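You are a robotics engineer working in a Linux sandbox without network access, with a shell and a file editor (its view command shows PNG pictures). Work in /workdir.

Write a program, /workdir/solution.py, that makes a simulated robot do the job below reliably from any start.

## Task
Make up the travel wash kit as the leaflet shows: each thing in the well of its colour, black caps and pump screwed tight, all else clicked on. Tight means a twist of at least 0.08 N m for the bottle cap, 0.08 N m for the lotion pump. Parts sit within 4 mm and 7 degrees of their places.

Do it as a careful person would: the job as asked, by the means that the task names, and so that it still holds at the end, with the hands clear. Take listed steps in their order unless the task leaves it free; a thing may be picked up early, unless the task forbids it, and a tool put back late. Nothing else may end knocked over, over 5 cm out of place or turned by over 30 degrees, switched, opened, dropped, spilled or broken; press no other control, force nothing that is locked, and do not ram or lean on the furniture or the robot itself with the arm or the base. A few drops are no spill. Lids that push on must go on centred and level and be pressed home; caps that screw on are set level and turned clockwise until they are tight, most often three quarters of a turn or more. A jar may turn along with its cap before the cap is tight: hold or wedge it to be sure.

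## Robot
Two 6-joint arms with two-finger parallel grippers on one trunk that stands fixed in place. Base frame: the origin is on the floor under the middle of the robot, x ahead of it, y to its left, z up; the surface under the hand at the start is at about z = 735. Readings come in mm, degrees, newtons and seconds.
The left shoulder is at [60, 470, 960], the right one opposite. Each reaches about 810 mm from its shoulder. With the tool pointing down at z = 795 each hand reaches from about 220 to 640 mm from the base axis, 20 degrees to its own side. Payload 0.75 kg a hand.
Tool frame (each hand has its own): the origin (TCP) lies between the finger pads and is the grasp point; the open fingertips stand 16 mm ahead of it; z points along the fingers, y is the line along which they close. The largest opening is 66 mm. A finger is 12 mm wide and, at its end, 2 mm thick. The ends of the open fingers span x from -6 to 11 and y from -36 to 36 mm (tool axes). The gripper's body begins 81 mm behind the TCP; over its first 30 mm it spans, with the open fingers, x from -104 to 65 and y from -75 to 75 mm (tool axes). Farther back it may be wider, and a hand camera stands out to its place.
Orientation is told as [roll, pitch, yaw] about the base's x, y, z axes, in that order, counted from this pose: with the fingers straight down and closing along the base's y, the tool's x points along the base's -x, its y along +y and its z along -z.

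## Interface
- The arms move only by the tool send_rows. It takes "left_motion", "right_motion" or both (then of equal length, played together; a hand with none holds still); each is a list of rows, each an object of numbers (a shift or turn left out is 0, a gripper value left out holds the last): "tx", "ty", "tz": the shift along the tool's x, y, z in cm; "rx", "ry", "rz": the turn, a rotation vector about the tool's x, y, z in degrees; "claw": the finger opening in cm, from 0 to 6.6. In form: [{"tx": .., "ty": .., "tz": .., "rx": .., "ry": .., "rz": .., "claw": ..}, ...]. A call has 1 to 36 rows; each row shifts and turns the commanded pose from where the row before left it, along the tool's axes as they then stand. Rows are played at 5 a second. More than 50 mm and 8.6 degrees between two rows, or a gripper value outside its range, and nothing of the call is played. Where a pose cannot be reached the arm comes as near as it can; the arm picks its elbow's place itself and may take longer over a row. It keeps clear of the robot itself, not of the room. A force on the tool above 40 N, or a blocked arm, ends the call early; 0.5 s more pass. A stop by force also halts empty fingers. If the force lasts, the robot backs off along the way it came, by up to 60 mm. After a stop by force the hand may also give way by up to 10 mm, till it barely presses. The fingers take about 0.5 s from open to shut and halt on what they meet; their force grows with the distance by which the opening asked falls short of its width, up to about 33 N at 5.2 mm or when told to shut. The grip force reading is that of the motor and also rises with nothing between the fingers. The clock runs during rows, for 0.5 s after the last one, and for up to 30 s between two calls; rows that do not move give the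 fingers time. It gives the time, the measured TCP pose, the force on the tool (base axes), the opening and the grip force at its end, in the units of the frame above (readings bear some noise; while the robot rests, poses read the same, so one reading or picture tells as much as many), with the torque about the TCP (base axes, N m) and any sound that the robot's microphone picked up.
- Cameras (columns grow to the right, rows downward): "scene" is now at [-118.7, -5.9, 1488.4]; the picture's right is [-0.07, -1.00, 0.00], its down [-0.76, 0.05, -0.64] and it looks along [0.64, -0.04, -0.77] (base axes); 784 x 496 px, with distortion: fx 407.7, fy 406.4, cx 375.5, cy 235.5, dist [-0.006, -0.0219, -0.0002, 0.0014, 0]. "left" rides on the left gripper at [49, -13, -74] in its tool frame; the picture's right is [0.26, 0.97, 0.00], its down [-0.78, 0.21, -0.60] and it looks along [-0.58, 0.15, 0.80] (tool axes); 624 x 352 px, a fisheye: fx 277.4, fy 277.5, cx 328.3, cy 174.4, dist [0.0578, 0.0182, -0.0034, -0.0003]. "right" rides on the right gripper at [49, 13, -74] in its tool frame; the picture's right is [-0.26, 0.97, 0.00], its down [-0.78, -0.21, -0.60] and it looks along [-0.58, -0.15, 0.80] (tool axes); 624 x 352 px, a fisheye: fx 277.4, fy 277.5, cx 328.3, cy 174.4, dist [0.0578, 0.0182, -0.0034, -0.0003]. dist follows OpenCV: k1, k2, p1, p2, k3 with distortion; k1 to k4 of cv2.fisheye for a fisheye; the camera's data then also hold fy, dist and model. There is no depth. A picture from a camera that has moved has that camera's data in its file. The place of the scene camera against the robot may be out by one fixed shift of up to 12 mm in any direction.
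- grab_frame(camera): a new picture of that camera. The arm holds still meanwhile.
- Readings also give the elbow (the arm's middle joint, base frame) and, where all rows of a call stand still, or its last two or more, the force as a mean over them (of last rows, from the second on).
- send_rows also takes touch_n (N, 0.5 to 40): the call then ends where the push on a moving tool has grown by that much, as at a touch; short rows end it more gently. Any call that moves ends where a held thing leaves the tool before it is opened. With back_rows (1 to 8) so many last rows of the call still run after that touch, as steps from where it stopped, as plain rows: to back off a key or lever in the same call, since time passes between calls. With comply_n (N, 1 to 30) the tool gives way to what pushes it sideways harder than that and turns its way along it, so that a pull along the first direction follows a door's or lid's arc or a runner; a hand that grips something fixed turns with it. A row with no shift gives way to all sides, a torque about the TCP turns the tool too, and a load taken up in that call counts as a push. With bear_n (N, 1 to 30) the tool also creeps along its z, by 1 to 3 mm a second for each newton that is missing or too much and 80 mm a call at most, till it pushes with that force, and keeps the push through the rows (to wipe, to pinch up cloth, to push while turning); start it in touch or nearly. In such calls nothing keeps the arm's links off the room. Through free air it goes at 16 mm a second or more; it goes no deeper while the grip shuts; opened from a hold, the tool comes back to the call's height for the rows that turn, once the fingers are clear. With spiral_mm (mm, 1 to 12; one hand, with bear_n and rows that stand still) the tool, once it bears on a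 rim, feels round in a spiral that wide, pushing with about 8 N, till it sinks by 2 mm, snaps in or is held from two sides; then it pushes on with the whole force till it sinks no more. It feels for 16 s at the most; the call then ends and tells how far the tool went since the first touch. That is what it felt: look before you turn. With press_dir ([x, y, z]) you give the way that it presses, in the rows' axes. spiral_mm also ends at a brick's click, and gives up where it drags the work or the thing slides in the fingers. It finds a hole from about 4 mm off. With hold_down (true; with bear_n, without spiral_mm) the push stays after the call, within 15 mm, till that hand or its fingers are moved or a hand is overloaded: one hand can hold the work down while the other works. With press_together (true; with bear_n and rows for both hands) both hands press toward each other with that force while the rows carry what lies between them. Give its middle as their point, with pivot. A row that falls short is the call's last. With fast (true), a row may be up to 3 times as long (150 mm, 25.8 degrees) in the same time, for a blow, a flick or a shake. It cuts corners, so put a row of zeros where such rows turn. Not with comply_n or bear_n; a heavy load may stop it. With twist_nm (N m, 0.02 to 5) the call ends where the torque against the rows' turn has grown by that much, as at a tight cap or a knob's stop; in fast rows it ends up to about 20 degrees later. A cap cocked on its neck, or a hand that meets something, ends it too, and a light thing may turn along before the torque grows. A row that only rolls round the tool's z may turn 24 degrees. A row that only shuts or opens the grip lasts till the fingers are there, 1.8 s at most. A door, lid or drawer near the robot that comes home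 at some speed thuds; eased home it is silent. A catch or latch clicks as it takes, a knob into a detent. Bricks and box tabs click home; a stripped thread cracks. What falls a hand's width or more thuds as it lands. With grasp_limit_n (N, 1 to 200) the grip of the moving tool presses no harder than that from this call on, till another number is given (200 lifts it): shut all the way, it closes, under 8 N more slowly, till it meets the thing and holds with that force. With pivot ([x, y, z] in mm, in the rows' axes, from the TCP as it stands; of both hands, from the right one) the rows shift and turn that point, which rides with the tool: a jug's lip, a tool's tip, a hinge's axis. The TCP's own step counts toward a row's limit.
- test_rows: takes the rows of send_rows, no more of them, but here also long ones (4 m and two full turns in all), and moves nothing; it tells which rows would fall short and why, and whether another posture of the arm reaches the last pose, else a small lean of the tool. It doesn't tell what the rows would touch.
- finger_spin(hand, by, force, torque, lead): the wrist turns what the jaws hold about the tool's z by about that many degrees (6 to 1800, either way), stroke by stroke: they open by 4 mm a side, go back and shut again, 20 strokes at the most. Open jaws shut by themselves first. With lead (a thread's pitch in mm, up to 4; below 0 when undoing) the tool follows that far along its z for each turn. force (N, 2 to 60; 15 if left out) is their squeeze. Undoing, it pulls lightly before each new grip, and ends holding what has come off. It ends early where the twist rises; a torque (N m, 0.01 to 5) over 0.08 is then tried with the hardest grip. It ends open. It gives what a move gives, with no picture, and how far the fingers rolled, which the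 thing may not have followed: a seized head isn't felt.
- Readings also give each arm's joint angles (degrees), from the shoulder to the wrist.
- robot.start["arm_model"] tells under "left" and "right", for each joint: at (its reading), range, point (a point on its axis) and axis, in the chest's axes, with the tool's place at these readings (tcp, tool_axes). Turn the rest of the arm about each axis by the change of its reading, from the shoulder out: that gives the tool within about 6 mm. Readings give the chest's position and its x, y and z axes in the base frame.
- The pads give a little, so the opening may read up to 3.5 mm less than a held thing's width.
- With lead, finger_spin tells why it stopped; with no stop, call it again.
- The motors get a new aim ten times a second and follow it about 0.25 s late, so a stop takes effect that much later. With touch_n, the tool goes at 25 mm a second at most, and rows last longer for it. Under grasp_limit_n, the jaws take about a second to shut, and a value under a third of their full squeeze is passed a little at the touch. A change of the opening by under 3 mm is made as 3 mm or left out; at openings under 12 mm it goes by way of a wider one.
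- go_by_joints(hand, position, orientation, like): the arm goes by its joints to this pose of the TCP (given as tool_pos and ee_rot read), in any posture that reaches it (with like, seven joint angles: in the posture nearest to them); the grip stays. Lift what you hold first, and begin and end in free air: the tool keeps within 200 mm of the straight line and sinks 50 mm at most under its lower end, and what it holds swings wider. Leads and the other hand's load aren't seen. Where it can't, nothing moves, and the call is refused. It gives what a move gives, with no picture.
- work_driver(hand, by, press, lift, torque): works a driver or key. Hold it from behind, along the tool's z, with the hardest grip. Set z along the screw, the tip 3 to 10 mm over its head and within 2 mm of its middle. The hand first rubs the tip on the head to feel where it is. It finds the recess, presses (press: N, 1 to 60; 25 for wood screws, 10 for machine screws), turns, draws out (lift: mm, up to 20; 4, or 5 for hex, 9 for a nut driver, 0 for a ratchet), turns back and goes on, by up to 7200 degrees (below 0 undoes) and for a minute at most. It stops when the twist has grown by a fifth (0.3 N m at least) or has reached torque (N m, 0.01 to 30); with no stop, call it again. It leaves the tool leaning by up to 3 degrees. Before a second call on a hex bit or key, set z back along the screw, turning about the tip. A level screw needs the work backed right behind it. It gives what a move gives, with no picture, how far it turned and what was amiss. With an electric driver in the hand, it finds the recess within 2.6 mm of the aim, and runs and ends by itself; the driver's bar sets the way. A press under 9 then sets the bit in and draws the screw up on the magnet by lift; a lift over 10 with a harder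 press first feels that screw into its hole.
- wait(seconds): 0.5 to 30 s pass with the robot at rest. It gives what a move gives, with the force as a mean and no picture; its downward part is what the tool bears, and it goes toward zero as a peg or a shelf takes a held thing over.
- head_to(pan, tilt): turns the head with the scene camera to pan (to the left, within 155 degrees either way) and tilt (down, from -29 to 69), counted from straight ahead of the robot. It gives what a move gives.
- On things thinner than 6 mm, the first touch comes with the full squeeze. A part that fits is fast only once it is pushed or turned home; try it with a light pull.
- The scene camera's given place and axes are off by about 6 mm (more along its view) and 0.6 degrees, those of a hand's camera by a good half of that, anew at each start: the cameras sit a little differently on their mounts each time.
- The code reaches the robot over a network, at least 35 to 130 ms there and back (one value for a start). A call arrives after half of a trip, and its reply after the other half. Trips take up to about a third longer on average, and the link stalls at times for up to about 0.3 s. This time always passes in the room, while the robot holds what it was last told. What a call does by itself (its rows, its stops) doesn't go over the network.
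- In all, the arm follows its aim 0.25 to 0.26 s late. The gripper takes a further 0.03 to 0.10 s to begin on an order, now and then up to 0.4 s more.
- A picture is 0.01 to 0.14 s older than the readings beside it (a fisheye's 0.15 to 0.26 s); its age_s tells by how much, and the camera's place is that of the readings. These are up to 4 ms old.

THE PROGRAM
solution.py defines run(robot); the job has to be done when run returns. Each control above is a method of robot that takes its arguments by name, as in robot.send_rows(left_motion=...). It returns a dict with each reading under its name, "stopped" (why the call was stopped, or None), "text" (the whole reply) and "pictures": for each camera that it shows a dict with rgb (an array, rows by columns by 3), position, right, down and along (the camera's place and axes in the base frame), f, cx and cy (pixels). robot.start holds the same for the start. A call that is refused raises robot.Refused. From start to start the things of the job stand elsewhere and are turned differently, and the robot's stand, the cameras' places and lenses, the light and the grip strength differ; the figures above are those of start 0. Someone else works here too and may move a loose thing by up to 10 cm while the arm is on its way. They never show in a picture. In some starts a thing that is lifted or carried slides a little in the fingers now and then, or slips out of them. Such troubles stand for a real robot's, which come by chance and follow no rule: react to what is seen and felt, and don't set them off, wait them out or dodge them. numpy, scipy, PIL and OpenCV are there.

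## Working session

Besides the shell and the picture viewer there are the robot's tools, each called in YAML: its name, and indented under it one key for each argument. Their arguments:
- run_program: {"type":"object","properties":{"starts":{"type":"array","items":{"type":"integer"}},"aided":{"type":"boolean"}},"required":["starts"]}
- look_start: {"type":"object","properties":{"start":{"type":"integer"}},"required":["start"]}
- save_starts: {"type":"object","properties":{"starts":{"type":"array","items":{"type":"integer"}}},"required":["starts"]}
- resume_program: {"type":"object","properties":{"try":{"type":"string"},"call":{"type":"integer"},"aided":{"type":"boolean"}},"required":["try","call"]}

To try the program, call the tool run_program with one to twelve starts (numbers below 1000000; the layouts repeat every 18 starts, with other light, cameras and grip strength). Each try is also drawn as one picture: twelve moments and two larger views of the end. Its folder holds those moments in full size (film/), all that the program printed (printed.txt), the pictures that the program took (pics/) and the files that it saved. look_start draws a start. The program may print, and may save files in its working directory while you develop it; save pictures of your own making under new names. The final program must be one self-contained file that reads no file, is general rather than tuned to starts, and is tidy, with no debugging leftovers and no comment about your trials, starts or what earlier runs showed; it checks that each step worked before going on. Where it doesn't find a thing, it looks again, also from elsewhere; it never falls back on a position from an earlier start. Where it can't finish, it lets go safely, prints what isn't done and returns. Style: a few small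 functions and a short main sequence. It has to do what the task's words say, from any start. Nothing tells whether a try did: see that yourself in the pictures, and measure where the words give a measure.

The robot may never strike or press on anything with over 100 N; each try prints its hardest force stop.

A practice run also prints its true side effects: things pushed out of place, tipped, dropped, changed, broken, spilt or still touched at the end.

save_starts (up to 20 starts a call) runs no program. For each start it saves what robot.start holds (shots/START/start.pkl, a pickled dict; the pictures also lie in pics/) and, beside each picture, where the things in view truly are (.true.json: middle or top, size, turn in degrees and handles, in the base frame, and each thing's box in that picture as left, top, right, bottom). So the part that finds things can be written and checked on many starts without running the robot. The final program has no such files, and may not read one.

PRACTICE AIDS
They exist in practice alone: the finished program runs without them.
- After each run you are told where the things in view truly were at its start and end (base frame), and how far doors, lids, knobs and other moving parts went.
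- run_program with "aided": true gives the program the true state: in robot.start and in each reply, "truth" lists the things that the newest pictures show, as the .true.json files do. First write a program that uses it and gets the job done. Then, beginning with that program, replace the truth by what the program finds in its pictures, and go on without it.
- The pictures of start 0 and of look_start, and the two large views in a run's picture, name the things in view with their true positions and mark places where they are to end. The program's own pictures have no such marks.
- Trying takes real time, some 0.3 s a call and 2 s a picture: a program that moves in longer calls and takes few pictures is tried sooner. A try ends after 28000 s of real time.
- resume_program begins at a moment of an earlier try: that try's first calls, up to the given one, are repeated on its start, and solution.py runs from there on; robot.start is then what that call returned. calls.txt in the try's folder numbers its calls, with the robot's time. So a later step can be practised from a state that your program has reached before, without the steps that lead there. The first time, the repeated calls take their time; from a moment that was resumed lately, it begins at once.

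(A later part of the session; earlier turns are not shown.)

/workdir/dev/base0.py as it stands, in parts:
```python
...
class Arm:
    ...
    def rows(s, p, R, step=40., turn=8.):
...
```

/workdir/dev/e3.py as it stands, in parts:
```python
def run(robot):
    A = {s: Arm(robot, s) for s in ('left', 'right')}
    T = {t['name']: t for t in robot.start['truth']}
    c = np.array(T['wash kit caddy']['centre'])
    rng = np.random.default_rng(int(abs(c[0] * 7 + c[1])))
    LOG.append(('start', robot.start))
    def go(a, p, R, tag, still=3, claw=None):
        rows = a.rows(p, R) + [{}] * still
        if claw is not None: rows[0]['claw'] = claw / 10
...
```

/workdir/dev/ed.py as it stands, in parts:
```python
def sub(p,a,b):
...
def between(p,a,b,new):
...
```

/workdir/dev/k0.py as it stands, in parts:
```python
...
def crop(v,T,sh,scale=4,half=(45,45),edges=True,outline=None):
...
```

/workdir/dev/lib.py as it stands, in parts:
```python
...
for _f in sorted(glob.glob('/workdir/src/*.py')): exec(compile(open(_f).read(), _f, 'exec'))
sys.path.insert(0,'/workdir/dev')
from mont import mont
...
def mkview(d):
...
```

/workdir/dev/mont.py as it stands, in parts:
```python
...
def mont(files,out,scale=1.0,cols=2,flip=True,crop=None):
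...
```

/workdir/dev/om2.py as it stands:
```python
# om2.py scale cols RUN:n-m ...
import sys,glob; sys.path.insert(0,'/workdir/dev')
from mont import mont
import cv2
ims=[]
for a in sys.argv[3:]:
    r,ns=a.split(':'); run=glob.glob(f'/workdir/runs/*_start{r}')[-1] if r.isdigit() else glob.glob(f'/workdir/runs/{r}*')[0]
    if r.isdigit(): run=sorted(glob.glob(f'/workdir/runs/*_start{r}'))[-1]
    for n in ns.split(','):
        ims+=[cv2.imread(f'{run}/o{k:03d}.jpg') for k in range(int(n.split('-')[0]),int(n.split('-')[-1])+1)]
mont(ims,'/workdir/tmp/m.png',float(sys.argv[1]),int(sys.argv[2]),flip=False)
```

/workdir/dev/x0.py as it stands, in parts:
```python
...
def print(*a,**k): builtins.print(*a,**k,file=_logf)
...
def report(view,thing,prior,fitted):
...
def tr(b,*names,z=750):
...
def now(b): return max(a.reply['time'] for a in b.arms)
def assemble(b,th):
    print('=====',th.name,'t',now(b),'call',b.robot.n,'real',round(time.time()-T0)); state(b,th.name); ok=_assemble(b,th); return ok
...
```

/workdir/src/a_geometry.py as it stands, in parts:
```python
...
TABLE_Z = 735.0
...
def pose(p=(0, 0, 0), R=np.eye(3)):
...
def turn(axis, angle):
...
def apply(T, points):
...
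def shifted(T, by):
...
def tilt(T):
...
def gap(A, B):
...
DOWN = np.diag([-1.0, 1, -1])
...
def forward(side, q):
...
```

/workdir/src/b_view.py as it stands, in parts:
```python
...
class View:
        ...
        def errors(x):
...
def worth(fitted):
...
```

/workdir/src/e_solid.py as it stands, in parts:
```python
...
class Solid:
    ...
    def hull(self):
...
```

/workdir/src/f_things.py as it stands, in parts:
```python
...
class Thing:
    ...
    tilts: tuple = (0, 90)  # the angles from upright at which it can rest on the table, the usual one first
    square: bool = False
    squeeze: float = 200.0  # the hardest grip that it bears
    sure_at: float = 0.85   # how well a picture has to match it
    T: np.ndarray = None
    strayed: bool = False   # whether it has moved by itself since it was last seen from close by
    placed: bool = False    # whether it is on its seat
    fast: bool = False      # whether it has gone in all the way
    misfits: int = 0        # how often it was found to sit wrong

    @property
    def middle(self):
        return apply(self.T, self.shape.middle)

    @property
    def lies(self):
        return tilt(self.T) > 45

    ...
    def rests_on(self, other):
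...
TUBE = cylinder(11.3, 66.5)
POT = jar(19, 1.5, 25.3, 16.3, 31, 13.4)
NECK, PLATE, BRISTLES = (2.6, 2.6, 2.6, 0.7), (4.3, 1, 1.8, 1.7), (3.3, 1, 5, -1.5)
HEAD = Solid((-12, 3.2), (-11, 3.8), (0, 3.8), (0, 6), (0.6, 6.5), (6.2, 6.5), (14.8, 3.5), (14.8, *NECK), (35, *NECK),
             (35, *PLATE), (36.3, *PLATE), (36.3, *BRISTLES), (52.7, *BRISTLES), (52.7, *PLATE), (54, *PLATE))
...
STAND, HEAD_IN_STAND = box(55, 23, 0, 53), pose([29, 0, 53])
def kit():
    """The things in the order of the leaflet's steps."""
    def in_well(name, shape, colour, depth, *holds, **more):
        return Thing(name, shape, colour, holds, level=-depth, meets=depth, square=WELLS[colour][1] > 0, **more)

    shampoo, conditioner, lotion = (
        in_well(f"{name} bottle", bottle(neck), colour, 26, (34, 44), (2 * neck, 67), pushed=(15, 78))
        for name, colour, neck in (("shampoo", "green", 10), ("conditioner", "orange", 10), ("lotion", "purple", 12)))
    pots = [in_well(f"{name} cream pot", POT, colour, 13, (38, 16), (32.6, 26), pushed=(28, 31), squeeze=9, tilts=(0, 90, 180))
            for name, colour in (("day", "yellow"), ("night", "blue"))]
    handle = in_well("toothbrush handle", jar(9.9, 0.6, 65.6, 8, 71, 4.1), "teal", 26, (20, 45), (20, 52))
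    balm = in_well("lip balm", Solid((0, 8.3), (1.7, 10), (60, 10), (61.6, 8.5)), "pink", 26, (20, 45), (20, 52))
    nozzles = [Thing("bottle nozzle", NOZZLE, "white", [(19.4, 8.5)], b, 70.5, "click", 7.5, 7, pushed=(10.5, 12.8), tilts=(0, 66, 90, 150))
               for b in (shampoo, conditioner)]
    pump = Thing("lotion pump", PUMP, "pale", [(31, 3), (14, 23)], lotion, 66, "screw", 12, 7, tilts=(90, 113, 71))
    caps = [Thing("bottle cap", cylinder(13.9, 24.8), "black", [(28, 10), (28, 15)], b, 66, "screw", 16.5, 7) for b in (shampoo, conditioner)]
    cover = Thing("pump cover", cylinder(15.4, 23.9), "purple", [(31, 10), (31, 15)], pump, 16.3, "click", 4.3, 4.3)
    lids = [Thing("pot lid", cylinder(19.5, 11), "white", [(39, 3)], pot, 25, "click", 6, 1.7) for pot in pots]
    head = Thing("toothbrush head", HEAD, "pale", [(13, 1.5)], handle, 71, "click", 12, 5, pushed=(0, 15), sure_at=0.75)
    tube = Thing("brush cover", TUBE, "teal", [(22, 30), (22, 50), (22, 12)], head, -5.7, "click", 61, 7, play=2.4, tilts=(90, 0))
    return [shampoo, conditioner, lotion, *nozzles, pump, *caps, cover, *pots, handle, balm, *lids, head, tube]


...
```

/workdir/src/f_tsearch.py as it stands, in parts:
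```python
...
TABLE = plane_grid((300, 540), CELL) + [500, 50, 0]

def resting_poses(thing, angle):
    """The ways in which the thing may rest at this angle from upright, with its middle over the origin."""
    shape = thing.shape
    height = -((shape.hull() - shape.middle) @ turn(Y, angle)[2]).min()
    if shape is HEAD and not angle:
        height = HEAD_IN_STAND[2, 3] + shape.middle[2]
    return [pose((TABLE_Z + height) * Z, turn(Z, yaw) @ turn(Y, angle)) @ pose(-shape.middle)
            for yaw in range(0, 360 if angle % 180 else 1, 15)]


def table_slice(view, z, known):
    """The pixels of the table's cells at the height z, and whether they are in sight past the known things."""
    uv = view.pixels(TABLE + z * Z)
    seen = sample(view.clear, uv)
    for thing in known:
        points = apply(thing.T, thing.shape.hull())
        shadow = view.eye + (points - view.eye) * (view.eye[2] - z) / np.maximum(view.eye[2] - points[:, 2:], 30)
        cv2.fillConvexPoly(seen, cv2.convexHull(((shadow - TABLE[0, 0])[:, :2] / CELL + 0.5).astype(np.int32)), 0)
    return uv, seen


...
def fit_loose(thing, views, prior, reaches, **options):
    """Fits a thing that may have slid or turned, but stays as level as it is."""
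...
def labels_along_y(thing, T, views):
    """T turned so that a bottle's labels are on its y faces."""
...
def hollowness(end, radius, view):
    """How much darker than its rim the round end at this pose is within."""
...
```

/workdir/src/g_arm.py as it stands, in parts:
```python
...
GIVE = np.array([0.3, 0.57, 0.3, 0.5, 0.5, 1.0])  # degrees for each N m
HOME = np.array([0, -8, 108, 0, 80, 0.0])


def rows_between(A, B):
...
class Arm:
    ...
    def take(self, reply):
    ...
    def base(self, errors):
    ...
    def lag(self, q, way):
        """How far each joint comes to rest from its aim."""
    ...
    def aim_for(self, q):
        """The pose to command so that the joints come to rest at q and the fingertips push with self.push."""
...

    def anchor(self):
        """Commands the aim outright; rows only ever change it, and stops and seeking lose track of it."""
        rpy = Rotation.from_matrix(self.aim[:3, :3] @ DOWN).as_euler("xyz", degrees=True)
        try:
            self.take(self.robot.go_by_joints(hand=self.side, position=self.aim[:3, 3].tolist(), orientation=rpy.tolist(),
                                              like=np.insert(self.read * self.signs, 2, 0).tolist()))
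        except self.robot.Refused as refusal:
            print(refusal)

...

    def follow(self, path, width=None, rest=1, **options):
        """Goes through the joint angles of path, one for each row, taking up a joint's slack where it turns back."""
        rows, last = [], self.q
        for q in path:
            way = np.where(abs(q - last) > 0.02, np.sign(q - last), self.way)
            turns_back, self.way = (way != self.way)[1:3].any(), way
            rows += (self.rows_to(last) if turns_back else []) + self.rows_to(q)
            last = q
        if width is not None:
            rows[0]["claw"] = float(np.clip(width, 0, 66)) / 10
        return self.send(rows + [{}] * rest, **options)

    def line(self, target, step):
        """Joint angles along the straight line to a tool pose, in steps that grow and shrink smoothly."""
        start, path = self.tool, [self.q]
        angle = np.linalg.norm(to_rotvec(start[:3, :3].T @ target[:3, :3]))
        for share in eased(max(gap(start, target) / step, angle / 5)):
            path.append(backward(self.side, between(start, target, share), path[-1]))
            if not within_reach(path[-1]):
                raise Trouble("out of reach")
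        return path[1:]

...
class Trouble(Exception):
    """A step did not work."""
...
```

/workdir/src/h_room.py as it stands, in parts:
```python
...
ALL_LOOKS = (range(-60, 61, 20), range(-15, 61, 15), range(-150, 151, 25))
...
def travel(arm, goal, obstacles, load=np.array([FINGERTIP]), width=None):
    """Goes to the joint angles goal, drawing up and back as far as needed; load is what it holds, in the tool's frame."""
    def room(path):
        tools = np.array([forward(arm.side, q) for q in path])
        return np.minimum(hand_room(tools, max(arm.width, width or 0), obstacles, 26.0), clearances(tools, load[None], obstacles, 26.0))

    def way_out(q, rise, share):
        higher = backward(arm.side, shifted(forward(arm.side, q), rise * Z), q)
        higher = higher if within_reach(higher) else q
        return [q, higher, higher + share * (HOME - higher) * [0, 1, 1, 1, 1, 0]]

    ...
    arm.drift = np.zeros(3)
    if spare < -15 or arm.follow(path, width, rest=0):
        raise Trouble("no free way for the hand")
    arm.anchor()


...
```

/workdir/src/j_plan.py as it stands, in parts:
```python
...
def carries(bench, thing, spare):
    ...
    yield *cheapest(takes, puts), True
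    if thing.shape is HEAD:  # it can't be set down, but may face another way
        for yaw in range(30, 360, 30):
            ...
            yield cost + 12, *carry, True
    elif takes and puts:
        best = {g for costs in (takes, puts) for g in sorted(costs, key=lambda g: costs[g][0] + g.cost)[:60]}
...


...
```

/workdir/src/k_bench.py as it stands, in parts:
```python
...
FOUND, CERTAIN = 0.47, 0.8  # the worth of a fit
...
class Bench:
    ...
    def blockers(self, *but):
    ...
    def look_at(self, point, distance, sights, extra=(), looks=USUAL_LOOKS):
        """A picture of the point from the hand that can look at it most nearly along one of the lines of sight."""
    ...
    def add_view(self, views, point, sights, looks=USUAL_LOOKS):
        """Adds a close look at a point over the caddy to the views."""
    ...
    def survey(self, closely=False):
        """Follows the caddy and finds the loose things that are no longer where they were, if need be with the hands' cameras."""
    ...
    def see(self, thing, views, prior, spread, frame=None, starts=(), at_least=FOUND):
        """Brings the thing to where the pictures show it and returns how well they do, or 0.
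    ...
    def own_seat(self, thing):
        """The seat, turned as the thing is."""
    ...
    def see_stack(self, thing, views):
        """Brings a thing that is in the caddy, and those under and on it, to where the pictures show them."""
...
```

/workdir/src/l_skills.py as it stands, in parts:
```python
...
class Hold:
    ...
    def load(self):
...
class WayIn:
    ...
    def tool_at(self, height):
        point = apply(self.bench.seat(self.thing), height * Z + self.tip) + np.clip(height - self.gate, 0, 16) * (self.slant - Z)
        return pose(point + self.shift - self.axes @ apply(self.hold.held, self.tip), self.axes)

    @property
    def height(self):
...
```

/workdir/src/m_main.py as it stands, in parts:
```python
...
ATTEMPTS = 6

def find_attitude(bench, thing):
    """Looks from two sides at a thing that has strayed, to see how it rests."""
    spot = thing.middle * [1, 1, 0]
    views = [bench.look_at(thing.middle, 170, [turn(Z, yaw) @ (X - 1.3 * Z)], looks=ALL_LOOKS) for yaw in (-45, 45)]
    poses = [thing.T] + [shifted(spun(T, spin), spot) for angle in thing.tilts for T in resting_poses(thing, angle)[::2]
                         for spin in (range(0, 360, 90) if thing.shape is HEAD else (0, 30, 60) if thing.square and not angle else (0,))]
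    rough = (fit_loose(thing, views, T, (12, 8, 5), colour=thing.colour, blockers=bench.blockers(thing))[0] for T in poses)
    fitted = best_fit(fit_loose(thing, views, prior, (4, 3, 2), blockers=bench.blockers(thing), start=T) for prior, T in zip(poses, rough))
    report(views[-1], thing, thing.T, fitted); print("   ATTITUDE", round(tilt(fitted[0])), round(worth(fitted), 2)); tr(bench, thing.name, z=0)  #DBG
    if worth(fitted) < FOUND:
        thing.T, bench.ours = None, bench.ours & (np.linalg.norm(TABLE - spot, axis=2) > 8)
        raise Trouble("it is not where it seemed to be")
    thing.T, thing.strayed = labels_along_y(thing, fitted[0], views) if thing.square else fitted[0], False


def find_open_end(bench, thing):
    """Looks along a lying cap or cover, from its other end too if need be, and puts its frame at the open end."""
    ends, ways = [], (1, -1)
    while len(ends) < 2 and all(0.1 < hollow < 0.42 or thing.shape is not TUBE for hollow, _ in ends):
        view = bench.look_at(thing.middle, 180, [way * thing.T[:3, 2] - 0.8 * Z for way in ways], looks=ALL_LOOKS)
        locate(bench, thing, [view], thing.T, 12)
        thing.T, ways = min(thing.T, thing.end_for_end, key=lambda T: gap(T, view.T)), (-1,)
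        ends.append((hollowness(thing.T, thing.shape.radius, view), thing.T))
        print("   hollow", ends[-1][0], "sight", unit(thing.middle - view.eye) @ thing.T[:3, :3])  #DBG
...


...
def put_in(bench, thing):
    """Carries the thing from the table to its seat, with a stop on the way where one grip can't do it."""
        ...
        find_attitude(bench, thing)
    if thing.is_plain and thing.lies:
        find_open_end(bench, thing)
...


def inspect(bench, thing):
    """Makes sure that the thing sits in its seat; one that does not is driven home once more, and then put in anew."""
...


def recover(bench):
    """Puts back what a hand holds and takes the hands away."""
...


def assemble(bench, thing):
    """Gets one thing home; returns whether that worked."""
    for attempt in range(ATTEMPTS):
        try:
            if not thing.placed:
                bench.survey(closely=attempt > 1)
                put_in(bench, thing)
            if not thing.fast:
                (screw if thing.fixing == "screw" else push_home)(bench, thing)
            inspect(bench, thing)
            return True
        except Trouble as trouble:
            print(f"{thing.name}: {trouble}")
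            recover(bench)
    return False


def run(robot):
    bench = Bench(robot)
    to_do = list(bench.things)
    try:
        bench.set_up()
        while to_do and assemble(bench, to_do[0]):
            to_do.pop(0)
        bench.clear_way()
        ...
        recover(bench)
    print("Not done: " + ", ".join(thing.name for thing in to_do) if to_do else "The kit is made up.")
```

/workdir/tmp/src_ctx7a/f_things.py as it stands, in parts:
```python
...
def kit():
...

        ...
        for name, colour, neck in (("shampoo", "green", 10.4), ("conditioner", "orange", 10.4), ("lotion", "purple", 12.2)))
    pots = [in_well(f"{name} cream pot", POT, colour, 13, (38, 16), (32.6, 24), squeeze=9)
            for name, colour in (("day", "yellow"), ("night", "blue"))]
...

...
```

View /workdir/tmp/m.png

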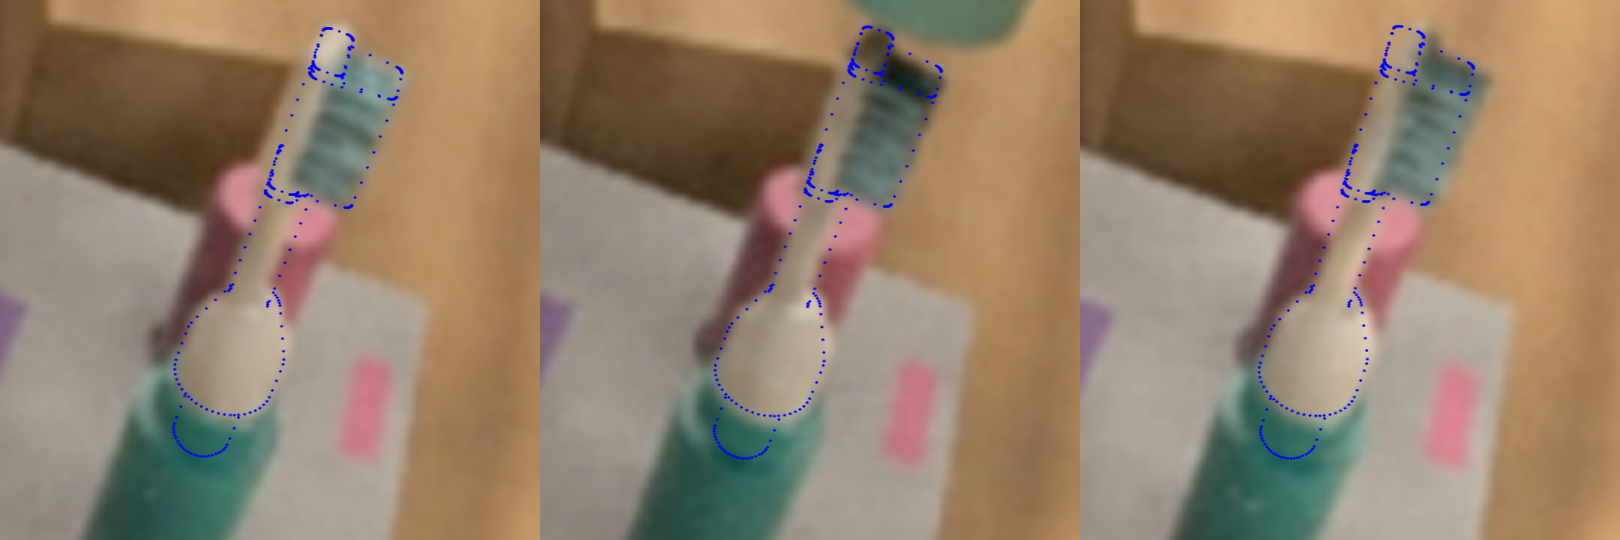

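```bash
cd /workdir && awk '/===== brush cover/{f=1} f' runs/029_start73/log.txt | grep -v "travel\|glide" | sed 's/F \[.*M \[.*\] w/w/' | tr -s ' ' | awk '/\^o/{printf " %s",$0; next}{printf "\n%s",$0}' | cut -c1-150 | head -50; sed -n 1778,1900p runs/029_start73/log.txt | grep -v "travel\|glide\|\^o\|caddy\|see \|down" | cut -c1-150 | head -20
```

```text
===== brush cover t 3185.8 call 1811 real 5413
 caddy [ 4.59 -4.82 3.14] [0.06 0.06 0.08] 0.58 193
 caddy [ 0.69 -3.33 3.16] [ 0.09 0.04 -3.32] 0.48 160
 caddy [ 4.44 -4.86 3.15] [0.08 0.05 0.32] 0.6 199
 caddy [17.62 -4.62 3.14] [ 0.07 0.03 -0.08] 0.89 269
 see brush cover [ 2.84 0.84 -0.77] [ 0.52 -0.41 -0.9 ] 0.94 114  ^o 378
 hollow 0.20111036 sight [0.62 0.05 0.78]
 see brush cover [ 0.11 -0.66 1.91] [-1.25 1.06 0.22] 0.98 123  ^o 379
 hollow 0.6494841 sight [ 0.82 -0.09 0.56]
 plan brush cover 8.3 right 42 w 22 37 49 154 [496.1 -60.94 807.23] True
 TEXT 1824 right hand out of reach, approached as far as the arm can: row 29 (row 29: the arm can't take that pose from this posture; short by 4.0 mm 
 see brush cover [-0.74 0.66 0.2 ] [ 0.91 -0.77 0.6 ] 0.88 107  ^o 380
 see brush cover [ 0.75 0.41 -0.65] [ 0.45 -0.32 -0.59] 0.91 101  ^o 381
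 see brush cover [ 0.62 0.79 -0.23] [ 0.13 -0.16 -0.49] 0.94 104  ^o 382
 gripped t 3234.0 p [ 446.9 -206.9 756.01] err [ 0.37 1.41 -0. ] [-0.09 0.26 0.76] w 21.4 27.9 
 see brush cover [0.9 0.5 0.28] [ 0.12 -0.11 -0.26] 0.9 61  ^o 383
 caddy [ 0.65 -1.48 0.21] [-0.06 0.01 0.14] 0.98 161
 caddy [-0.22 1.6 -0.13] [ 0.07 -0.02 0.01] 0.99 299
 see brush cover [-0.91 -1.36 -0.22] [-0.74 -0.79 0. ] 0.87 84  ^o 384
 see toothbrush handle [ 0.3 0.15 -0.03] [0.28 0.08 0. ] 0.77 124  ^o 385
 see toothbrush head [ 0.82 0.24 -0.03] [-0.64 2.02 -0.54] 0.38 230  ^o 386
 caddy [ 0.02 -1.67 0.17] [-0.09 0.02 -0.03] 0.97 164
 caddy [ 0.22 1.83 -0.23] [ 0.08 -0.02 0. ] 0.99 309
 see brush cover [-0.22 -0.83 -0.25] [-0.72 -0.87 0. ] 0.96 94  ^o 387
 see toothbrush handle [ 0.27 0.02 -0.01] [0.27 0.18 0. ] 0.82 136  ^o 388
 see toothbrush head [ 0.92 0.29 -0.05] [-1.46 2.74 -0.81] 0.41 212  ^o 389
 down 0.0 t 3297.0 p [487.12 -60.6 910.89] err [-1.89 -4.2 60.45] [0.3 0.14 0.17] w 21.4 27.1 
 down 0.3 t 3298.0 p [486.98 -61.02 908.37] err [-2.03 -4.62 57.94] [0.05 0.24 0.18] w 21.4 27.9 
 down 0.3 t 3299.0 p [486.95 -60.91 905.95] err [-2.06 -4.51 55.52] [-0.09 0.3 0.03] w 21.4 28.2 
 down 0.4 t 3300.0 p [486.9 -61.36 903.56] err [-2.11 -4.96 53.13] [-0.09 0.29 0.09] w 21.4 27.8 
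 down 0.5 t 3301.0 p [486.74 -61.24 899.67] err [-2.27 -4.84 49.24] [-0.26 0.46 -0.03] w 21.4 28.0 
 down 0.1 t 3302.0 p [486.66 -61.34 894.56] err [-2.35 -4.94 44.13] [-0.67 0.71 0.07] w 21.4 28.0 
 down 0.0 t 3303.2 p [487.43 -60.44 889.97] err [-1.58 -4.04 39.53] [-0.74 0.73 -0.02] w 21.4 28.3 
 down 0.0 t 3304.4 p [487.46 -60.06 884.57] err [-1.55 -3.66 34.14] [-0.81 0.76 -0.12] w 21.4 28.4 
 down 0.0 t 3305.7 p [488.23 -59.18 879.59] err [-0.78 -2.78 29.16] [-0.75 0.73 -0.09] w 21.4 28.4 
 down 0.0 t 3306.9 p [489.22 -57.01 874.06] err [ 0.21 -0.61 23.63] [-0.41 0.59 0.11] w 21.4 28.1 
 down 0.0 t 3308.1 p [488.87 -57.6 871.06] err [-0.14 -1.2 20.63] [-0.27 0.42 0.06] w 21.4 27.8 
 down 0.0 t 3309.1 p [489.07 -57.2 869.98] err [ 0.05 -0.8 19.55] [-0.08 0.35 -0.05] w 21.4 28.0 
 down 0.4 t 3310.1 p [488.92 -57.54 867.29] err [-0.09 -1.14 16.86] [-0.08 0.34 0.01] w 21.4 28.1 
 down 0.3 t 3311.1 p [488.87 -58.07 864.19] err [-0.14 -1.67 13.76] [-0.15 0.37 -0.08] w 21.4 28.3 
 down 0.2 t 3312.1 p [488.3 -58.36 860. ] err [-0.72 -1.96 9.57] [-0.44 0.57 -0.05] w 21.4 28.2 
 down 0.0 t 3313.3 p [487.92 -58.36 854.98] err [-1.09 -1.95 4.55] [-0.78 0.7 -0.21] w 21.4 28.1 
 down 0.0 t 3314.5 p [488.98 -57.54 854.45] err [-0.03 -1.14 4.02] [-0.62 0.31 -0.06] w 21.4 28.1 
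 down 0.5 t 3315.5 p [489.1 -57.17 854.45] err [ 0.09 -0.77 4.02] [-0.52 0.17 -0.04] w 21.4 27.8 
 down 1.2 t 3316.5 p [489.96 -55.79 854.32] err [0.94 0.61 3.89] [-0.59 -0.02 0.08] w 21.4 27.6 
 down 0.0 t 3317.7 p [490.19 -55.59 854.19] err [1.18 0.81 3.76] [-0.5 -0.37 0.15] w 21.4 28.6 
 down 0.6 t 3318.7 p [490.32 -55.47 854.14] err [1.31 0.93 3.71] [-0.55 -0.68 0.2 ] w 21.4 28.2 
 down 1.4 t 3319.9 p [489.39 -55.87 854.26] err [0.38 0.53 3.83] [-0.64 -0.54 0.25] w 21.4 28.5 
 down 2.4 t 3321.1 p [489.07 -56.29 854.26] err [0.06 0.11 3.83] [-0.58 -0.56 0.21] w 21.4 28.6 
toothbrush head: it does not go into its seat
      TEXT 1714 right hand out of reach, approached as far as the arm can: row 1 (row 1: the arm can't take that pose from this posture; short by 7.0 
  plan toothbrush head 31.8 right 90 w 13 28 -4 61 [489.23 -67.45 811.96] True
   gripped t 3029.1 p [ 534.35 -246.04  754.22] err [1.94 0.83 2.39] [1.86 0.7  0.11] F [-10.68  -5.7    6.49] M [ 0.03 -0.06  0.07] w 11.5 28.1 
      #o 365 blocked
toothbrush head: it is not where it was
===== brush cover t 3185.8 call 1811 real 5413
```

```bash
cd /workdir && cp -r src tmp/src_ctx10a && cat > /tmp/e1.py <<'E'
import sys; sys.path.insert(0,'/workdir/dev')
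from ed import *
between('g_arm','    def anchor(self):','    def follow(', '''    def anchor(self, q=None):
        """Commands the aim outright, or that for q; rows only ever change it, and stops lose track of it."""
        aim, like = (self.aim, self.read) if q is None else (self.aim_for(q), q - self.errors[:6])
        rpy = Rotation.from_matrix(aim[:3, :3] @ DOWN).as_euler("xyz", degrees=True)
        with contextlib.suppress(self.robot.Refused):
            self.take(self.robot.go_by_joints(hand=self.side, position=aim[:3, 3].tolist(), orientation=rpy.tolist(),
                                              like=np.insert(like * self.signs, 2, 0).tolist()))
            self.aim = aim

    def send(self, rows, **options):
        """Plays the rows; returns why they were stopped, or None."""
        for k in range(0, len(rows), 36):
            self.take(self.robot.send_rows(**{f"{self.side}_motion": rows[k:k + 36]}, **options))
            if self.reply["stopped"] or OUT_OF_REACH in self.reply["text"]:
                self.aim = forward(self.side, self.read - 0.8 * self.lag(self.read, 0))
                return self.reply["stopped"] or OUT_OF_REACH
        return None

''')
s=open('/workdir/src/g_arm.py').read().replace('raise Trouble("out of reach")','raise Trouble(OUT_OF_REACH)').replace('HOME = np.array([0, -8, 108, 0, 80, 0.0])\n','HOME = np.array([0, -8, 108, 0, 80, 0.0])\nOUT_OF_REACH = "out of reach"\n'); open('/workdir/src/g_arm.py','w').write(s)
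sub('h_room','raise Trouble("out of reach")','raise Trouble(OUT_OF_REACH)')
sub('h_room','''    if spare < -15 or arm.follow(path, width, rest=0):
        raise''','''    stopped = spare < -15 or arm.follow(path, width, rest=0)
    if stopped == OUT_OF_REACH:  # rows can't always take the wrist through its straight posture
        path = path[min(abs(path - arm.q)[:, [0, 1, 2, 4]].max(1).argmin() + 3, len(path) - 1):]
        arm.anchor(path[0])
        stopped = abs(path[0] - arm.q).max() > 8 or arm.follow(path, rest=0)
    if stopped:
        raise''')
E
cat dev/ed.py; python3 /tmp/e1.py; grep -h "stopped in" runs/02[89]*/log.txt | sed 's/.*stopped in/stopped in/' | cut -c1-200 | sort | uniq -c | sort -rn | head; grep -h "no way\|efus" runs/02[5-8]*/log.txt | sort | uniq -c
```

```text
def sub(p,a,b):
    p='/workdir/src/'+p.removesuffix('.py')+'.py' if '/' not in p else p
    s=open(p).read(); assert s.count(a)>=1,(p,a); open(p,'w').write(s.replace(a,b))
def between(p,a,b,new):
    p='/workdir/src/'+p.removesuffix('.py')+'.py' if '/' not in p else p
    s=open(p).read(); i=s.index(a); j=s.index(b,i) if b else len(s); open(p,'w').write(s[:i]+new+s[j:])
      1 stopped in row 7 (left hand): the held thing left the tool; the commanded pose is now the measured one
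```

```bash
cd /workdir && cat > dev/n1.py <<'E'
import sys,re; sys.path.insert(0,'/workdir/dev')
from k0 import *
pics=[]
for run in sorted(glob.glob('/workdir/runs/029_*')):
    V,D=pickle.load(open(run+'/views.pkl','rb')); L=open(run+'/log.txt').read().split('\n')
    for k,l in enumerate(L):
        if 'ATTITUDE' in l:
            n=int(L[k-1].split()[-1]); i=max(j for j,v in enumerate(V) if v['n']<=n); d=[x for x in D if x[0]==i][n-V[i]['n']]
            th=[t for t in kit() if t.name==d[1]][0]; th.T=d[2]
            if (th.is_plain or th.shape is POT) and not 45<tilt(th.T)<135:
                top=max(th.T,th.end_for_end,key=lambda T:T[2,3])
                print(run[-2:],n,th.name,l.strip(),[round(float(hollowness(top,th.shape.radius,mkview(V[j]))),2) for j in (i-1,i)],th.T[:3,3].round(),L[k+1][9:130])
                pics.append(crop(mkview(V[i]),th.T,th.shape,2,(50,50),edges=False))
mont(pics,'/workdir/tmp/m.png',1,7,flip=False)
E
head -12 dev/lib.py; python3 dev/n1.py
```

```text
import glob, pickle, sys, time, json
for _f in sorted(glob.glob('/workdir/src/*.py')): exec(compile(open(_f).read(), _f, 'exec'))
sys.path.insert(0,'/workdir/dev')
from mont import mont
np.set_printoptions(precision=2, suppress=True, linewidth=200)
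def reading_pose(side, r):
    return pose(r[side+'_tool_pos'], Rotation.from_euler('xyz', r[side+'_ee_rot'], degrees=True).as_matrix() @ DOWN)
def reading_q(side, r):
    q=np.delete(np.array(r[side+'_joint angles']),2)*([-1,1,1,-1,1,-1] if side=='left' else 1)
    return q
def truth_caddy(truth):
    t=[t for t in truth if 'caddy' in t['name']][0]
68 96 night cream pot ATTITUDE 0 0.89 [0.87, 0.79] [545. 281. 735.] night cream  [542.0, 278.0, 750.0] y-21.0 t0;
68 101 night cream pot ATTITUDE 0 0.88 [0.88, 0.79] [485. 293. 734.] night cream  [482.0, 290.0, 750.0] y-19.0 t0;
68 136 pot lid ATTITUDE 0 0.91 [0.17, 0.02] [299. 320. 734.] pot lid [434.0, 120.0, 740.0] y-92.0 t0; pot lid [296.0, 318.0, 740.0] y-153.0 t0;
68 141 pot lid ATTITUDE 0 0.9 [0.17, 0.02] [328. 298. 734.] pot lid [434.0, 120.0, 740.0] y-92.0 t0; pot lid [325.0, 296.0, 740.0] y-157.0 t0;
69 144 pump cover ATTITUDE 1 0.71 [0.87, 0.76] [ 398. -311.  735.] pump cover [394.0, -308.0, 747.0] y19.0 t180;
69 316 day cream pot ATTITUDE 0 0.92 [0.79, 0.7] [412. 269. 734.] day cream po [405.0, 272.0, 750.0] y-144.0 t0;
69 371 pot lid ATTITUDE 0 0.95 [0.04, 0.02] [559. 114. 734.] pot lid [553.0, 118.0, 740.0] y-133.0 t0; pot lid [532.0, -7.0, 785.0] y-34.0 t0;
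70 102 bottle cap ATTITUDE 0 0.93 [0.14, 0.12] [594. 222. 734.] bottle cap [296.0, 36.0, 747.0] y-63.0 t0; bottle cap [590.0, 226.0, 747.0] y112.0 t0;
70 187 night cream pot ATTITUDE 0 0.79 [0.89, 0.86] [317. 286. 735.] night cream  [313.0, 289.0, 750.0] y142.0 t0;
70 226 pot lid ATTITUDE 0 0.92 [0.06, 0.05] [447. 227. 734.] pot lid [442.0, 230.0, 740.0] y83.0 t0; pot lid [382.0, 17.0, 740.0] y-5.0 t0;
71 103 night cream pot ATTITUDE 0 0.85 [0.58, 0.85] [326. 174. 734.] night cream  [328.0, 170.0, 750.0] y94.0 t0;
71 139 pot lid ATTITUDE 0 0.92 [0.05, 0.04] [555. 241. 734.] pot lid [425.0, 362.0, 740.0] y-60.0 t0; pot lid [559.0, 234.0, 740.0] y-121.0 t0;
72 90 bottle cap ATTITUDE 1 0.93 [0.95, 0.96] [494. 229. 735.] ttle cap 5.8 left 42 w 28 43 -126 -70 [501.49 -69.92 806.99] True
72 198 day cream pot ATTITUDE 0 0.94 [0.78, 0.82] [ 362. -151.  735.] y cream pot 3.6 right 12 w 38 53 27 38 [435.61   7.87 753.98] True
72 210 night cream pot ATTITUDE 180 0.87 [0.86, 0.78] [ 240. -219.  761.] ght cream pot 21.7 right 132 w 38 53 2 0 [ 332.   -189.5   753.96] False
72 245 pot lid ATTITUDE 0 0.94 [0.06, 0.07] [568. 216. 735.] t lid 4.4 left 12 w 39 54 -9 -52 [434.11   6.91 779.99] True
73 89 bottle cap ATTITUDE 1 0.9 [0.99, 0.98] [389. 127. 735.] bottle cap [520.0, 193.0, 747.0] y153.0 t0; bottle cap [391.0, 125.0, 747.0] y-134.0 t180;
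73 220 night cream pot ATTITUDE 0 0.81 [0.9, 0.8] [430. 166. 735.] ght cream pot 4.4 left 24 w 38 53 -108 -44 [483.94 -14.49 754.01] True
73 266 pot lid ATTITUDE 0 0.94 [0.21, 0.03] [379. 288. 734.] t lid 5.5 left 12 w 39 54 9 -44 [486.17  45.37 779.71] True
```

View /workdir/tmp/m.png

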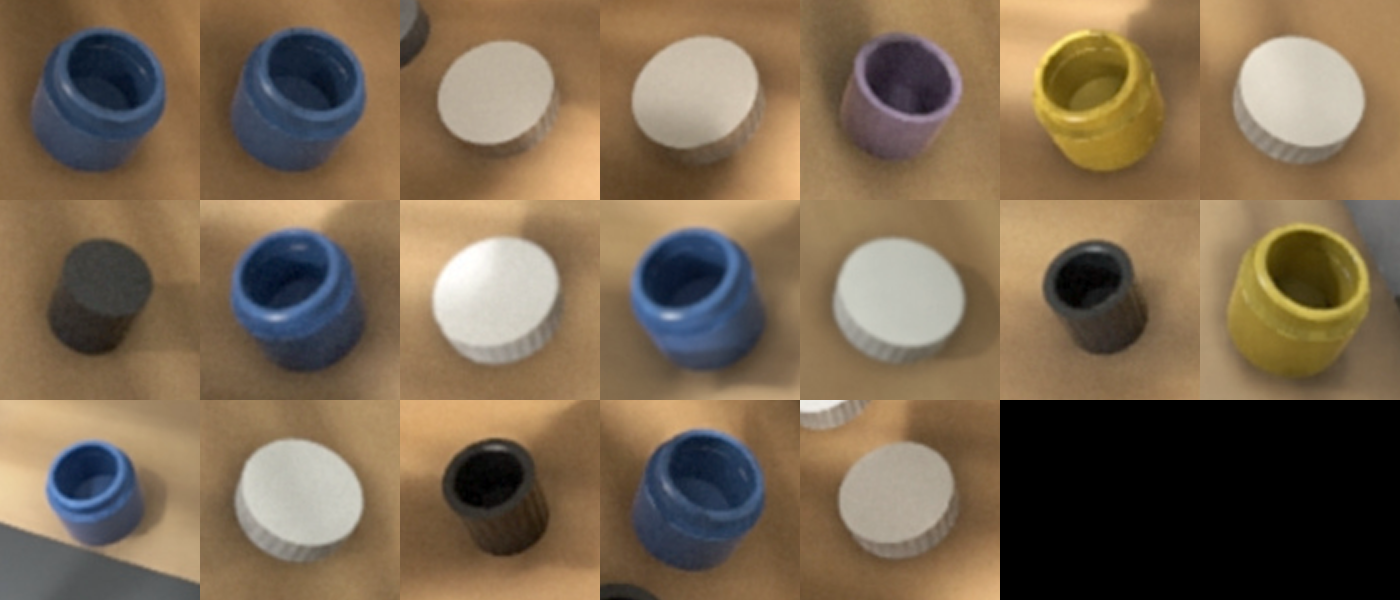

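```bash
cd /workdir && cat > dev/lg.sh <<'E'
#!/bin/bash
# lg.sh RUN 'section name' nth [drop regex] [maxlines]
awk -v pat="===== $2" -v n=${3:-1} 'index($0,"=====")==1{f=0} index($0,pat)==1{k++; if(k==n)f=1} f' /workdir/runs/$1/log.txt | grep -Ev "${4:-travel|glide}" | sed 's/F \[.*M \[.*\] w/w/; s/ t [0-9.]* p / /; s/drift \(\[[^]]*\]\).*/d \1/; s/\(\.[0-9]\)[0-9]\([] ]\)/\1\2/g' | tr -s ' ' | awk '/\^o/{printf "%s",$0; next}{printf "\n%s",$0}' | cut -c1-170 | head -${5:-70}
E
sed -i 's/; s\/\\(\\.\[0-9\]\\)\[0-9\]\\(\[\] \]\\)\/\\1\\2\/g//' dev/lg.sh; bash dev/lg.sh 029_start73 shampoo 1
```

```text
===== shampoo bottle t 222.2 call 111 real 361
 caddy [-0.04 0. 0.01] [ 0. -0.01 -0.01] 0.94 439
 see shampoo bottle [-6.41 1.12 2.47] [-0.07 2.16 1.04] 0.93 218 ^o 0
 plan shampoo bottle 4.1 left 42 w 34 49 -38 -89 [546.16 28.35 741.02] True
 see shampoo bottle [-1. 1.65 0.44] [0.76 0.26 1.2 ] 0.98 174 ^o 1
 see shampoo bottle [-2.18 0.14 1.22] [-0.13 0.48 0.15] 0.88 195 ^o 2
 see shampoo bottle [-2.32 -0.61 1.55] [-1.36 1.44 -0.07] 0.8 178 ^o 3
 gripped [495.69 317.17 795.73] err [ 1.28 -1.14 -0.13] [ 0.12 -0.92 -0.21] w 33.5 28.6 
 see shampoo bottle [-1.39 -0.17 0.45] [-1.4 2.1 -0.09] 0.82 158 ^o 4
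 TEXT 133 stopped in row 7 (left hand): the held thing left the tool; the commanded pose is now the measured one
shampoo bottle: no free way for the hand
 caddy [-0. 0.01 0.01] [-0. -0.01 0.01] 0.95 440
 search shampoo bottle 0.76@496,228t90 0.73@449,242t90 NONE
 search bottle cap 1.41@518,199t0 1.26@516,185t90 
 search shampoo bottle 0.85@500,232t90 0.71@493,252t90 
 see shampoo bottle [-21.04 62.98 1.26] [-106.63 -28.37 -104.79] 0.36 130 ^o 5
 ATTITUDE 92 0.34
 TRUTH shampoo bott [502.0, 253.0, 757.0] y-168.0 t90;
shampoo bottle: it is not where it seemed to be
 caddy [ 0.01 -0.01 -0.01] [ 0. 0. -0.] 0.94 439
 search shampoo bottle 1.26@483,296t90 0.84@488,277t2 
 see shampoo bottle [0.32 0.05 1.04] [-1.88 -0.42 -2.34] 0.46 194 ^o 6
 ATTITUDE 89 0.44
 TRUTH shampoo bott [502.0, 253.0, 757.0] y-168.0 t90;
shampoo bottle: it is not where it seemed to be
 caddy [-0. 0. -0.] [-0. -0. -0.] 0.94 439
 search shampoo bottle 1.21@483,295t90 0.83@504,232t90 
 see shampoo bottle [1.31 0.03 1.16] [-1.17 -0.24 -3.72] 0.45 180 ^o 7
 ATTITUDE 89 0.43
 TRUTH shampoo bott [502.0, 253.0, 757.0] y-168.0 t90;
shampoo bottle: it is not where it seemed to be
```

```bash
cd /workdir && python3 dev/om2.py 0.8 3 73:5-7; grep -n "def best_fit" -A14 src/b_view.py; grep -n "def worth" -A4 src/b_view.py
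```

```text
189:def best_fit(fits, enough=1.0):
190-    """The best of the fits, or the first that is good enough."""
191-    tried = []
192-    for fitted in fits:
193-        tried.append(fitted)
194-        if worth(fitted) > enough:
195-            break
196-    return max(tried, key=worth)
197-
198-
199-def placed(T, edges):
200-    moved = edges @ T[:3, :3].T
201-    moved[:, 0] += T[:3, 3]
202-    return moved
203-
185:def worth(fitted):
186-    return fitted[1] * fitted[2] / (fitted[2] + 10)
187-
188-
189-def best_fit(fits, enough=1.0):
```

View /workdir/tmp/m.png

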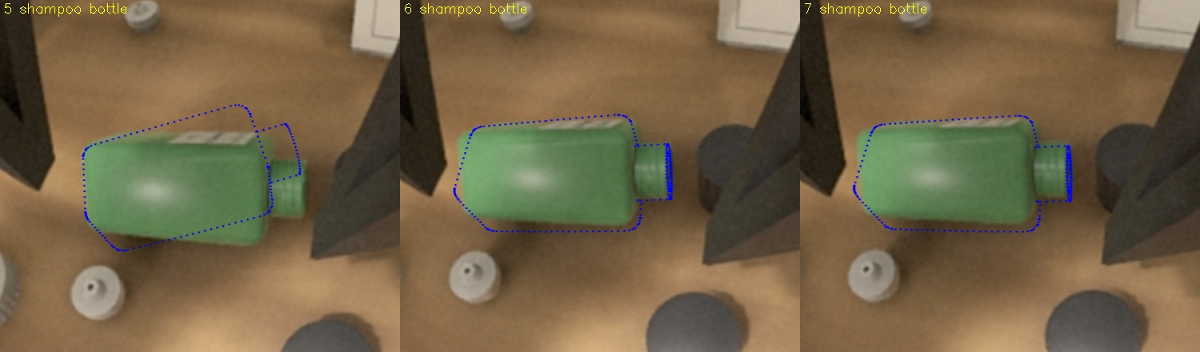

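```bash
cd /workdir && cat > /tmp/e2.py <<'E'
import sys; sys.path.insert(0,'/workdir/dev')
from ed import *
between('f_tsearch','def resting_poses','def table_slice','''def resting_poses(thing, angle, roll=0):
    """The ways in which the thing may rest at this angle from upright, with its middle over the origin."""
    shape, R = thing.shape, turn(Y, angle) @ turn(Z, roll)
    height = -((shape.hull() - shape.middle) @ R[2]).min()
    if shape is HEAD and not angle:
        height = HEAD_IN_STAND[2, 3] + shape.middle[2]
    return [pose((TABLE_Z + height) * Z, turn(Z, yaw) @ R) @ pose(-shape.middle) for yaw in range(0, 360 if angle % 180 else 1, 15)]


''')
between('m_main','def find_attitude','def find_open_end','''def find_attitude(bench, thing):
    """Looks from two sides at a thing that has strayed, to see how it rests."""
    def fit_from(prior):
        rough = fit_loose(thing, views, prior, (12, 8, 5), colour=thing.colour, blockers=bench.blockers(thing))[0]
        return fit_loose(thing, views, prior, (4, 3, 2), blockers=bench.blockers(thing), start=rough)

    spot = thing.middle * [1, 1, 0]
    views = [bench.look_at(thing.middle, 170, [turn(Z, yaw) @ (X - 1.3 * Z)], looks=ALL_LOOKS) for yaw in (-45, 45)]
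    rolls = (0, 90, 180, 270) if thing.shape is HEAD else (0, 22, 45, 68) if thing.square else (0,)
    poses = [shifted(T, spot) for angle, roll in itertools.product(thing.tilts, rolls) for T in resting_poses(thing, angle, roll)[::2]]
    fitted = max(map(fit_from, [thing.T, *poses]), key=lambda f: worth(f) + 0.08 * (abs(tilt(f[0]) - thing.tilts[0]) < 10))
    report(views[-1], thing, thing.T, fitted); print("   ATTITUDE", round(tilt(fitted[0])), round(worth(fitted), 2)); tr(bench, thing.name, z=0)  #DBG
    if worth(fitted) < FOUND:
        thing.T, bench.ours = None, bench.ours & (np.linalg.norm(TABLE - spot, axis=2) > 8)
        raise Trouble("it is not where it seemed to be")
    thing.T, thing.strayed = labels_along_y(thing, fitted[0], views) if thing.square else fitted[0], False
    if (thing.is_plain or thing.shape is POT) and not thing.lies:
        is_open = min(hollowness(thing.end_for_end, thing.shape.radius, view) for view in views) > 0.3
        thing.T = thing.end_for_end if is_open == thing.is_plain else thing.T
        print("   open", is_open)  #DBG


''')
sub('m_main','    if thing.is_plain and thing.lies:','    if thing.is_plain and abs(tilt(thing.T) - 90) < 45:')
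sub('f_things',', squeeze=9, tilts=(0, 90, 180))',', squeeze=9)')
sub('f_things','(3.3, 1, 5, -1.5)','(3.3, 1, 5.3, -1.8)')
between('m_main','def inspect(','def recover(','''def is_home(bench, thing):
    """Looks at a thing in the caddy, from other sides too if need be, and returns whether it sits right down in its seat."""
    views, seen = [], 0
    for aside in (-0.5, 0.5, 0):
        bench.add_view(views, thing.middle, [bench.caddy.T[:3, :3] @ [aside, 1, -0.8]])
        if thing.base:
            bench.see_stack(thing.base, views)
        seat = bench.own_seat(thing)
        starts = [shifted(seat, z * Z) for z in np.arange(0, min(thing.meets, 26) + 3, 3)]
        seen += bench.see(thing, views, seat, (0.5, 0.5, 4, 1.5, 1.5, thing.square), starts=starts)
        print("   INSPECT", thing.name, bool(seen), (thing.T - seat)[:3, 3], round(tilt(thing.T), 1)); tr(bench, thing.name)  #DBG
        if seen and gap(thing.T, seat) < (2.5 if thing.fast else 1) and tilt(thing.T) < 6:
            return True
    if not seen:
        thing.placed, thing.fast, thing.T = False, False, None
        raise Trouble("it is not in its seat")
    return False


''')
between('m_main','def assemble(','def run(','''def assemble(bench, thing):
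    """Gets one thing home and returns whether that worked; one that sits wrong is driven home once more, then put in anew."""
    misfits = 0
    for attempt in range(ATTEMPTS):
        try:
            bench.survey(closely=attempt > 1)
            if not thing.placed:
                put_in(bench, thing)
            elif attempt:
                is_home(bench, thing)
            if not thing.fast:
                (screw if thing.fixing == "screw" else push_home)(bench, thing)
            if is_home(bench, thing):
                thing.fast = True
                return True
            misfits += 1
            thing.placed, thing.fast = bool(misfits % 2), False
        except Trouble as trouble:
            print(f"{thing.name}: {trouble}")
            recover(bench)
    return False


''')
sub('m_main','''    to_do = list(bench.things)
''','''    last_checks = [thing for thing in bench.things if not any(other.rests_on(thing) for other in bench.things)]
    to_do = bench.things + last_checks
''')
sub('m_main','''thing.name for thing in to_do) if''','''thing.name for thing in dict.fromkeys(to_do)) if''')
sub('f_things','''    misfits: int = 0        # how often it was found to sit wrong
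''','')
sub('j_plan','    if thing.shape is HEAD:  # it can\'t be set down, but may face another way','    if thing.shape is HEAD:  # it may face another way')
sub('j_plan','    elif takes and puts:','    if takes and puts and (thing.lies or thing.shape is not HEAD):')
sub('l_skills','''        point = apply(self.bench.seat(self.thing), height * Z + self.tip) + np.clip(height - self.gate, 0, 16) * (self.slant - Z)
''','''        point = apply(self.bench.seat(self.thing), height * Z + self.tip) + np.clip(height - self.gate, 0, 16) * (self.slant - Z)
        if self.thing.shape is TUBE:  # the bristles stand out to one side
            point += self.thing.base.T[:3, 1] * BRISTLES[3] * np.clip(height / 40, 0, 1)
''')
E
python3 /tmp/e2.py; bash dev/sm.sh 029 | sed 's/ p[0-9]*\b//g; s/<[^>]*reach[^>]*>//g' | tr '|' '\n' | grep -n "BLOCK\|==\|start" | cut -c1-200 | head -50
```

```text
1:--- 029_start68 
17: brush cover@2223 h0.63 R78 BLOCK(o194) SLID BLOCK(o202) snap z-1.7/t1.9 [END t 2536.6 real 4032]
18:--- 029_start69 
22: ttle nozzle@758 L48 DROP [no free way for the hand]       ATT1/0.82 L48 BLOCK(o64) PULL0.79/91 SLID BLOCK(o74) BLOCK(o84) PULL0.18/79  snap PUSHED(o88) z0.5/t2.7 
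27: pump cover@1635 R18 DROP [no free way for the hand] ATT1/0.71 R18 BLOCK(o157) BLOCK(o169) BLOCK(o182) BLOCK(o194) [it does not go into its seat] R24 BLOCK(o213) BLOCK(o224) BLOCK(o237) BLOCK(o250)
35: brush cover@3551 h0.77 R72 DROP [no free way for the hand]   ATT90/0.9 h0.69 R72 BLOCK(o409) BLOCK(o420) snap z-1.8/t1.6 [END t 4068.5 real 6445]
36:--- 029_start70 
40: ttle nozzle@661 L24 BLOCK(o51) PULL0.00/84 snap PUSHED(o55) z-0.1/t1.6 
41: ttle nozzle@774 L36 DROP [no free way for the hand]   ATT0/0.83 L30 BLOCK(o74) PULL0.00/96 snap PUSHED(o78) z0.7/t4.0 
44: bottle cap@1345 R30 DROP [no free way for the hand]  ATT90/0.81 h0.98 h0.16 R66 BLOCK(o133) BLOCK(o143) z0.3/t1.0 
53:--- 029_start71 
68:--- 029_start72 
69: mpoo bottle@235 L48 BLOCK(o8) z-1.4/t1.0 
72: ttle nozzle@685 R30 BLOCK(o47) PULL0.02/97 snap PUSHED(o51) z0.7/t0.3 
74: bottle cap@993 L24 BLOCK(o77) z0.2/t0.5 
75: bottle cap@1071 L42 DROP [no free way for the hand]   ATT1/0.93 L42 BLOCK(o100) BLOCK(o107) BLOCK(o114) BLOCK(o121) [it does not go into its seat] L42 BLOCK(o134) BLOCK(o141) BLOCK(o148) BLOCK(o15
82:--- 029_start73 
85: tion bottle@589 R42 DROP [no free way for the hand]   ATT90/0.88 R60 SLID BLOCK(o30) z-0.4/t0.4 
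86: ttle nozzle@841 L42 DROP [no free way for the hand]   ATT150/0.84 L126>stage L78 BLOCK(o58) PULL0.05/96 PUSHED(o62) z1.5/t0.5 z1.2/t0.9 z1.0/t0.9 [it is not home] snap PUSHED(o72) z0.3/t2.2 
88: bottle cap@1408 L42 DROP [no free way for the hand]   ATT1/0.9 R36 BLOCK(o98) BLOCK(o105) BLOCK(o112) BLOCK(o119) [it does not go into its seat] L42 BLOCK(o135) BLOCK(o147) BLOCK(o158) BLOCK(o170)
91: rush handle@2148 R12 BLOCK(o241) SLID z-1.4/t1.1 
95: hbrush head@2679 R12 DROP [no free way for the hand]   ATT89/0.7 R84   [it found no way there; nothing moved] BLOCK(o304) [it found no way there; nothing moved] SLID BLOCK(o311)  SLID [out of reac
```

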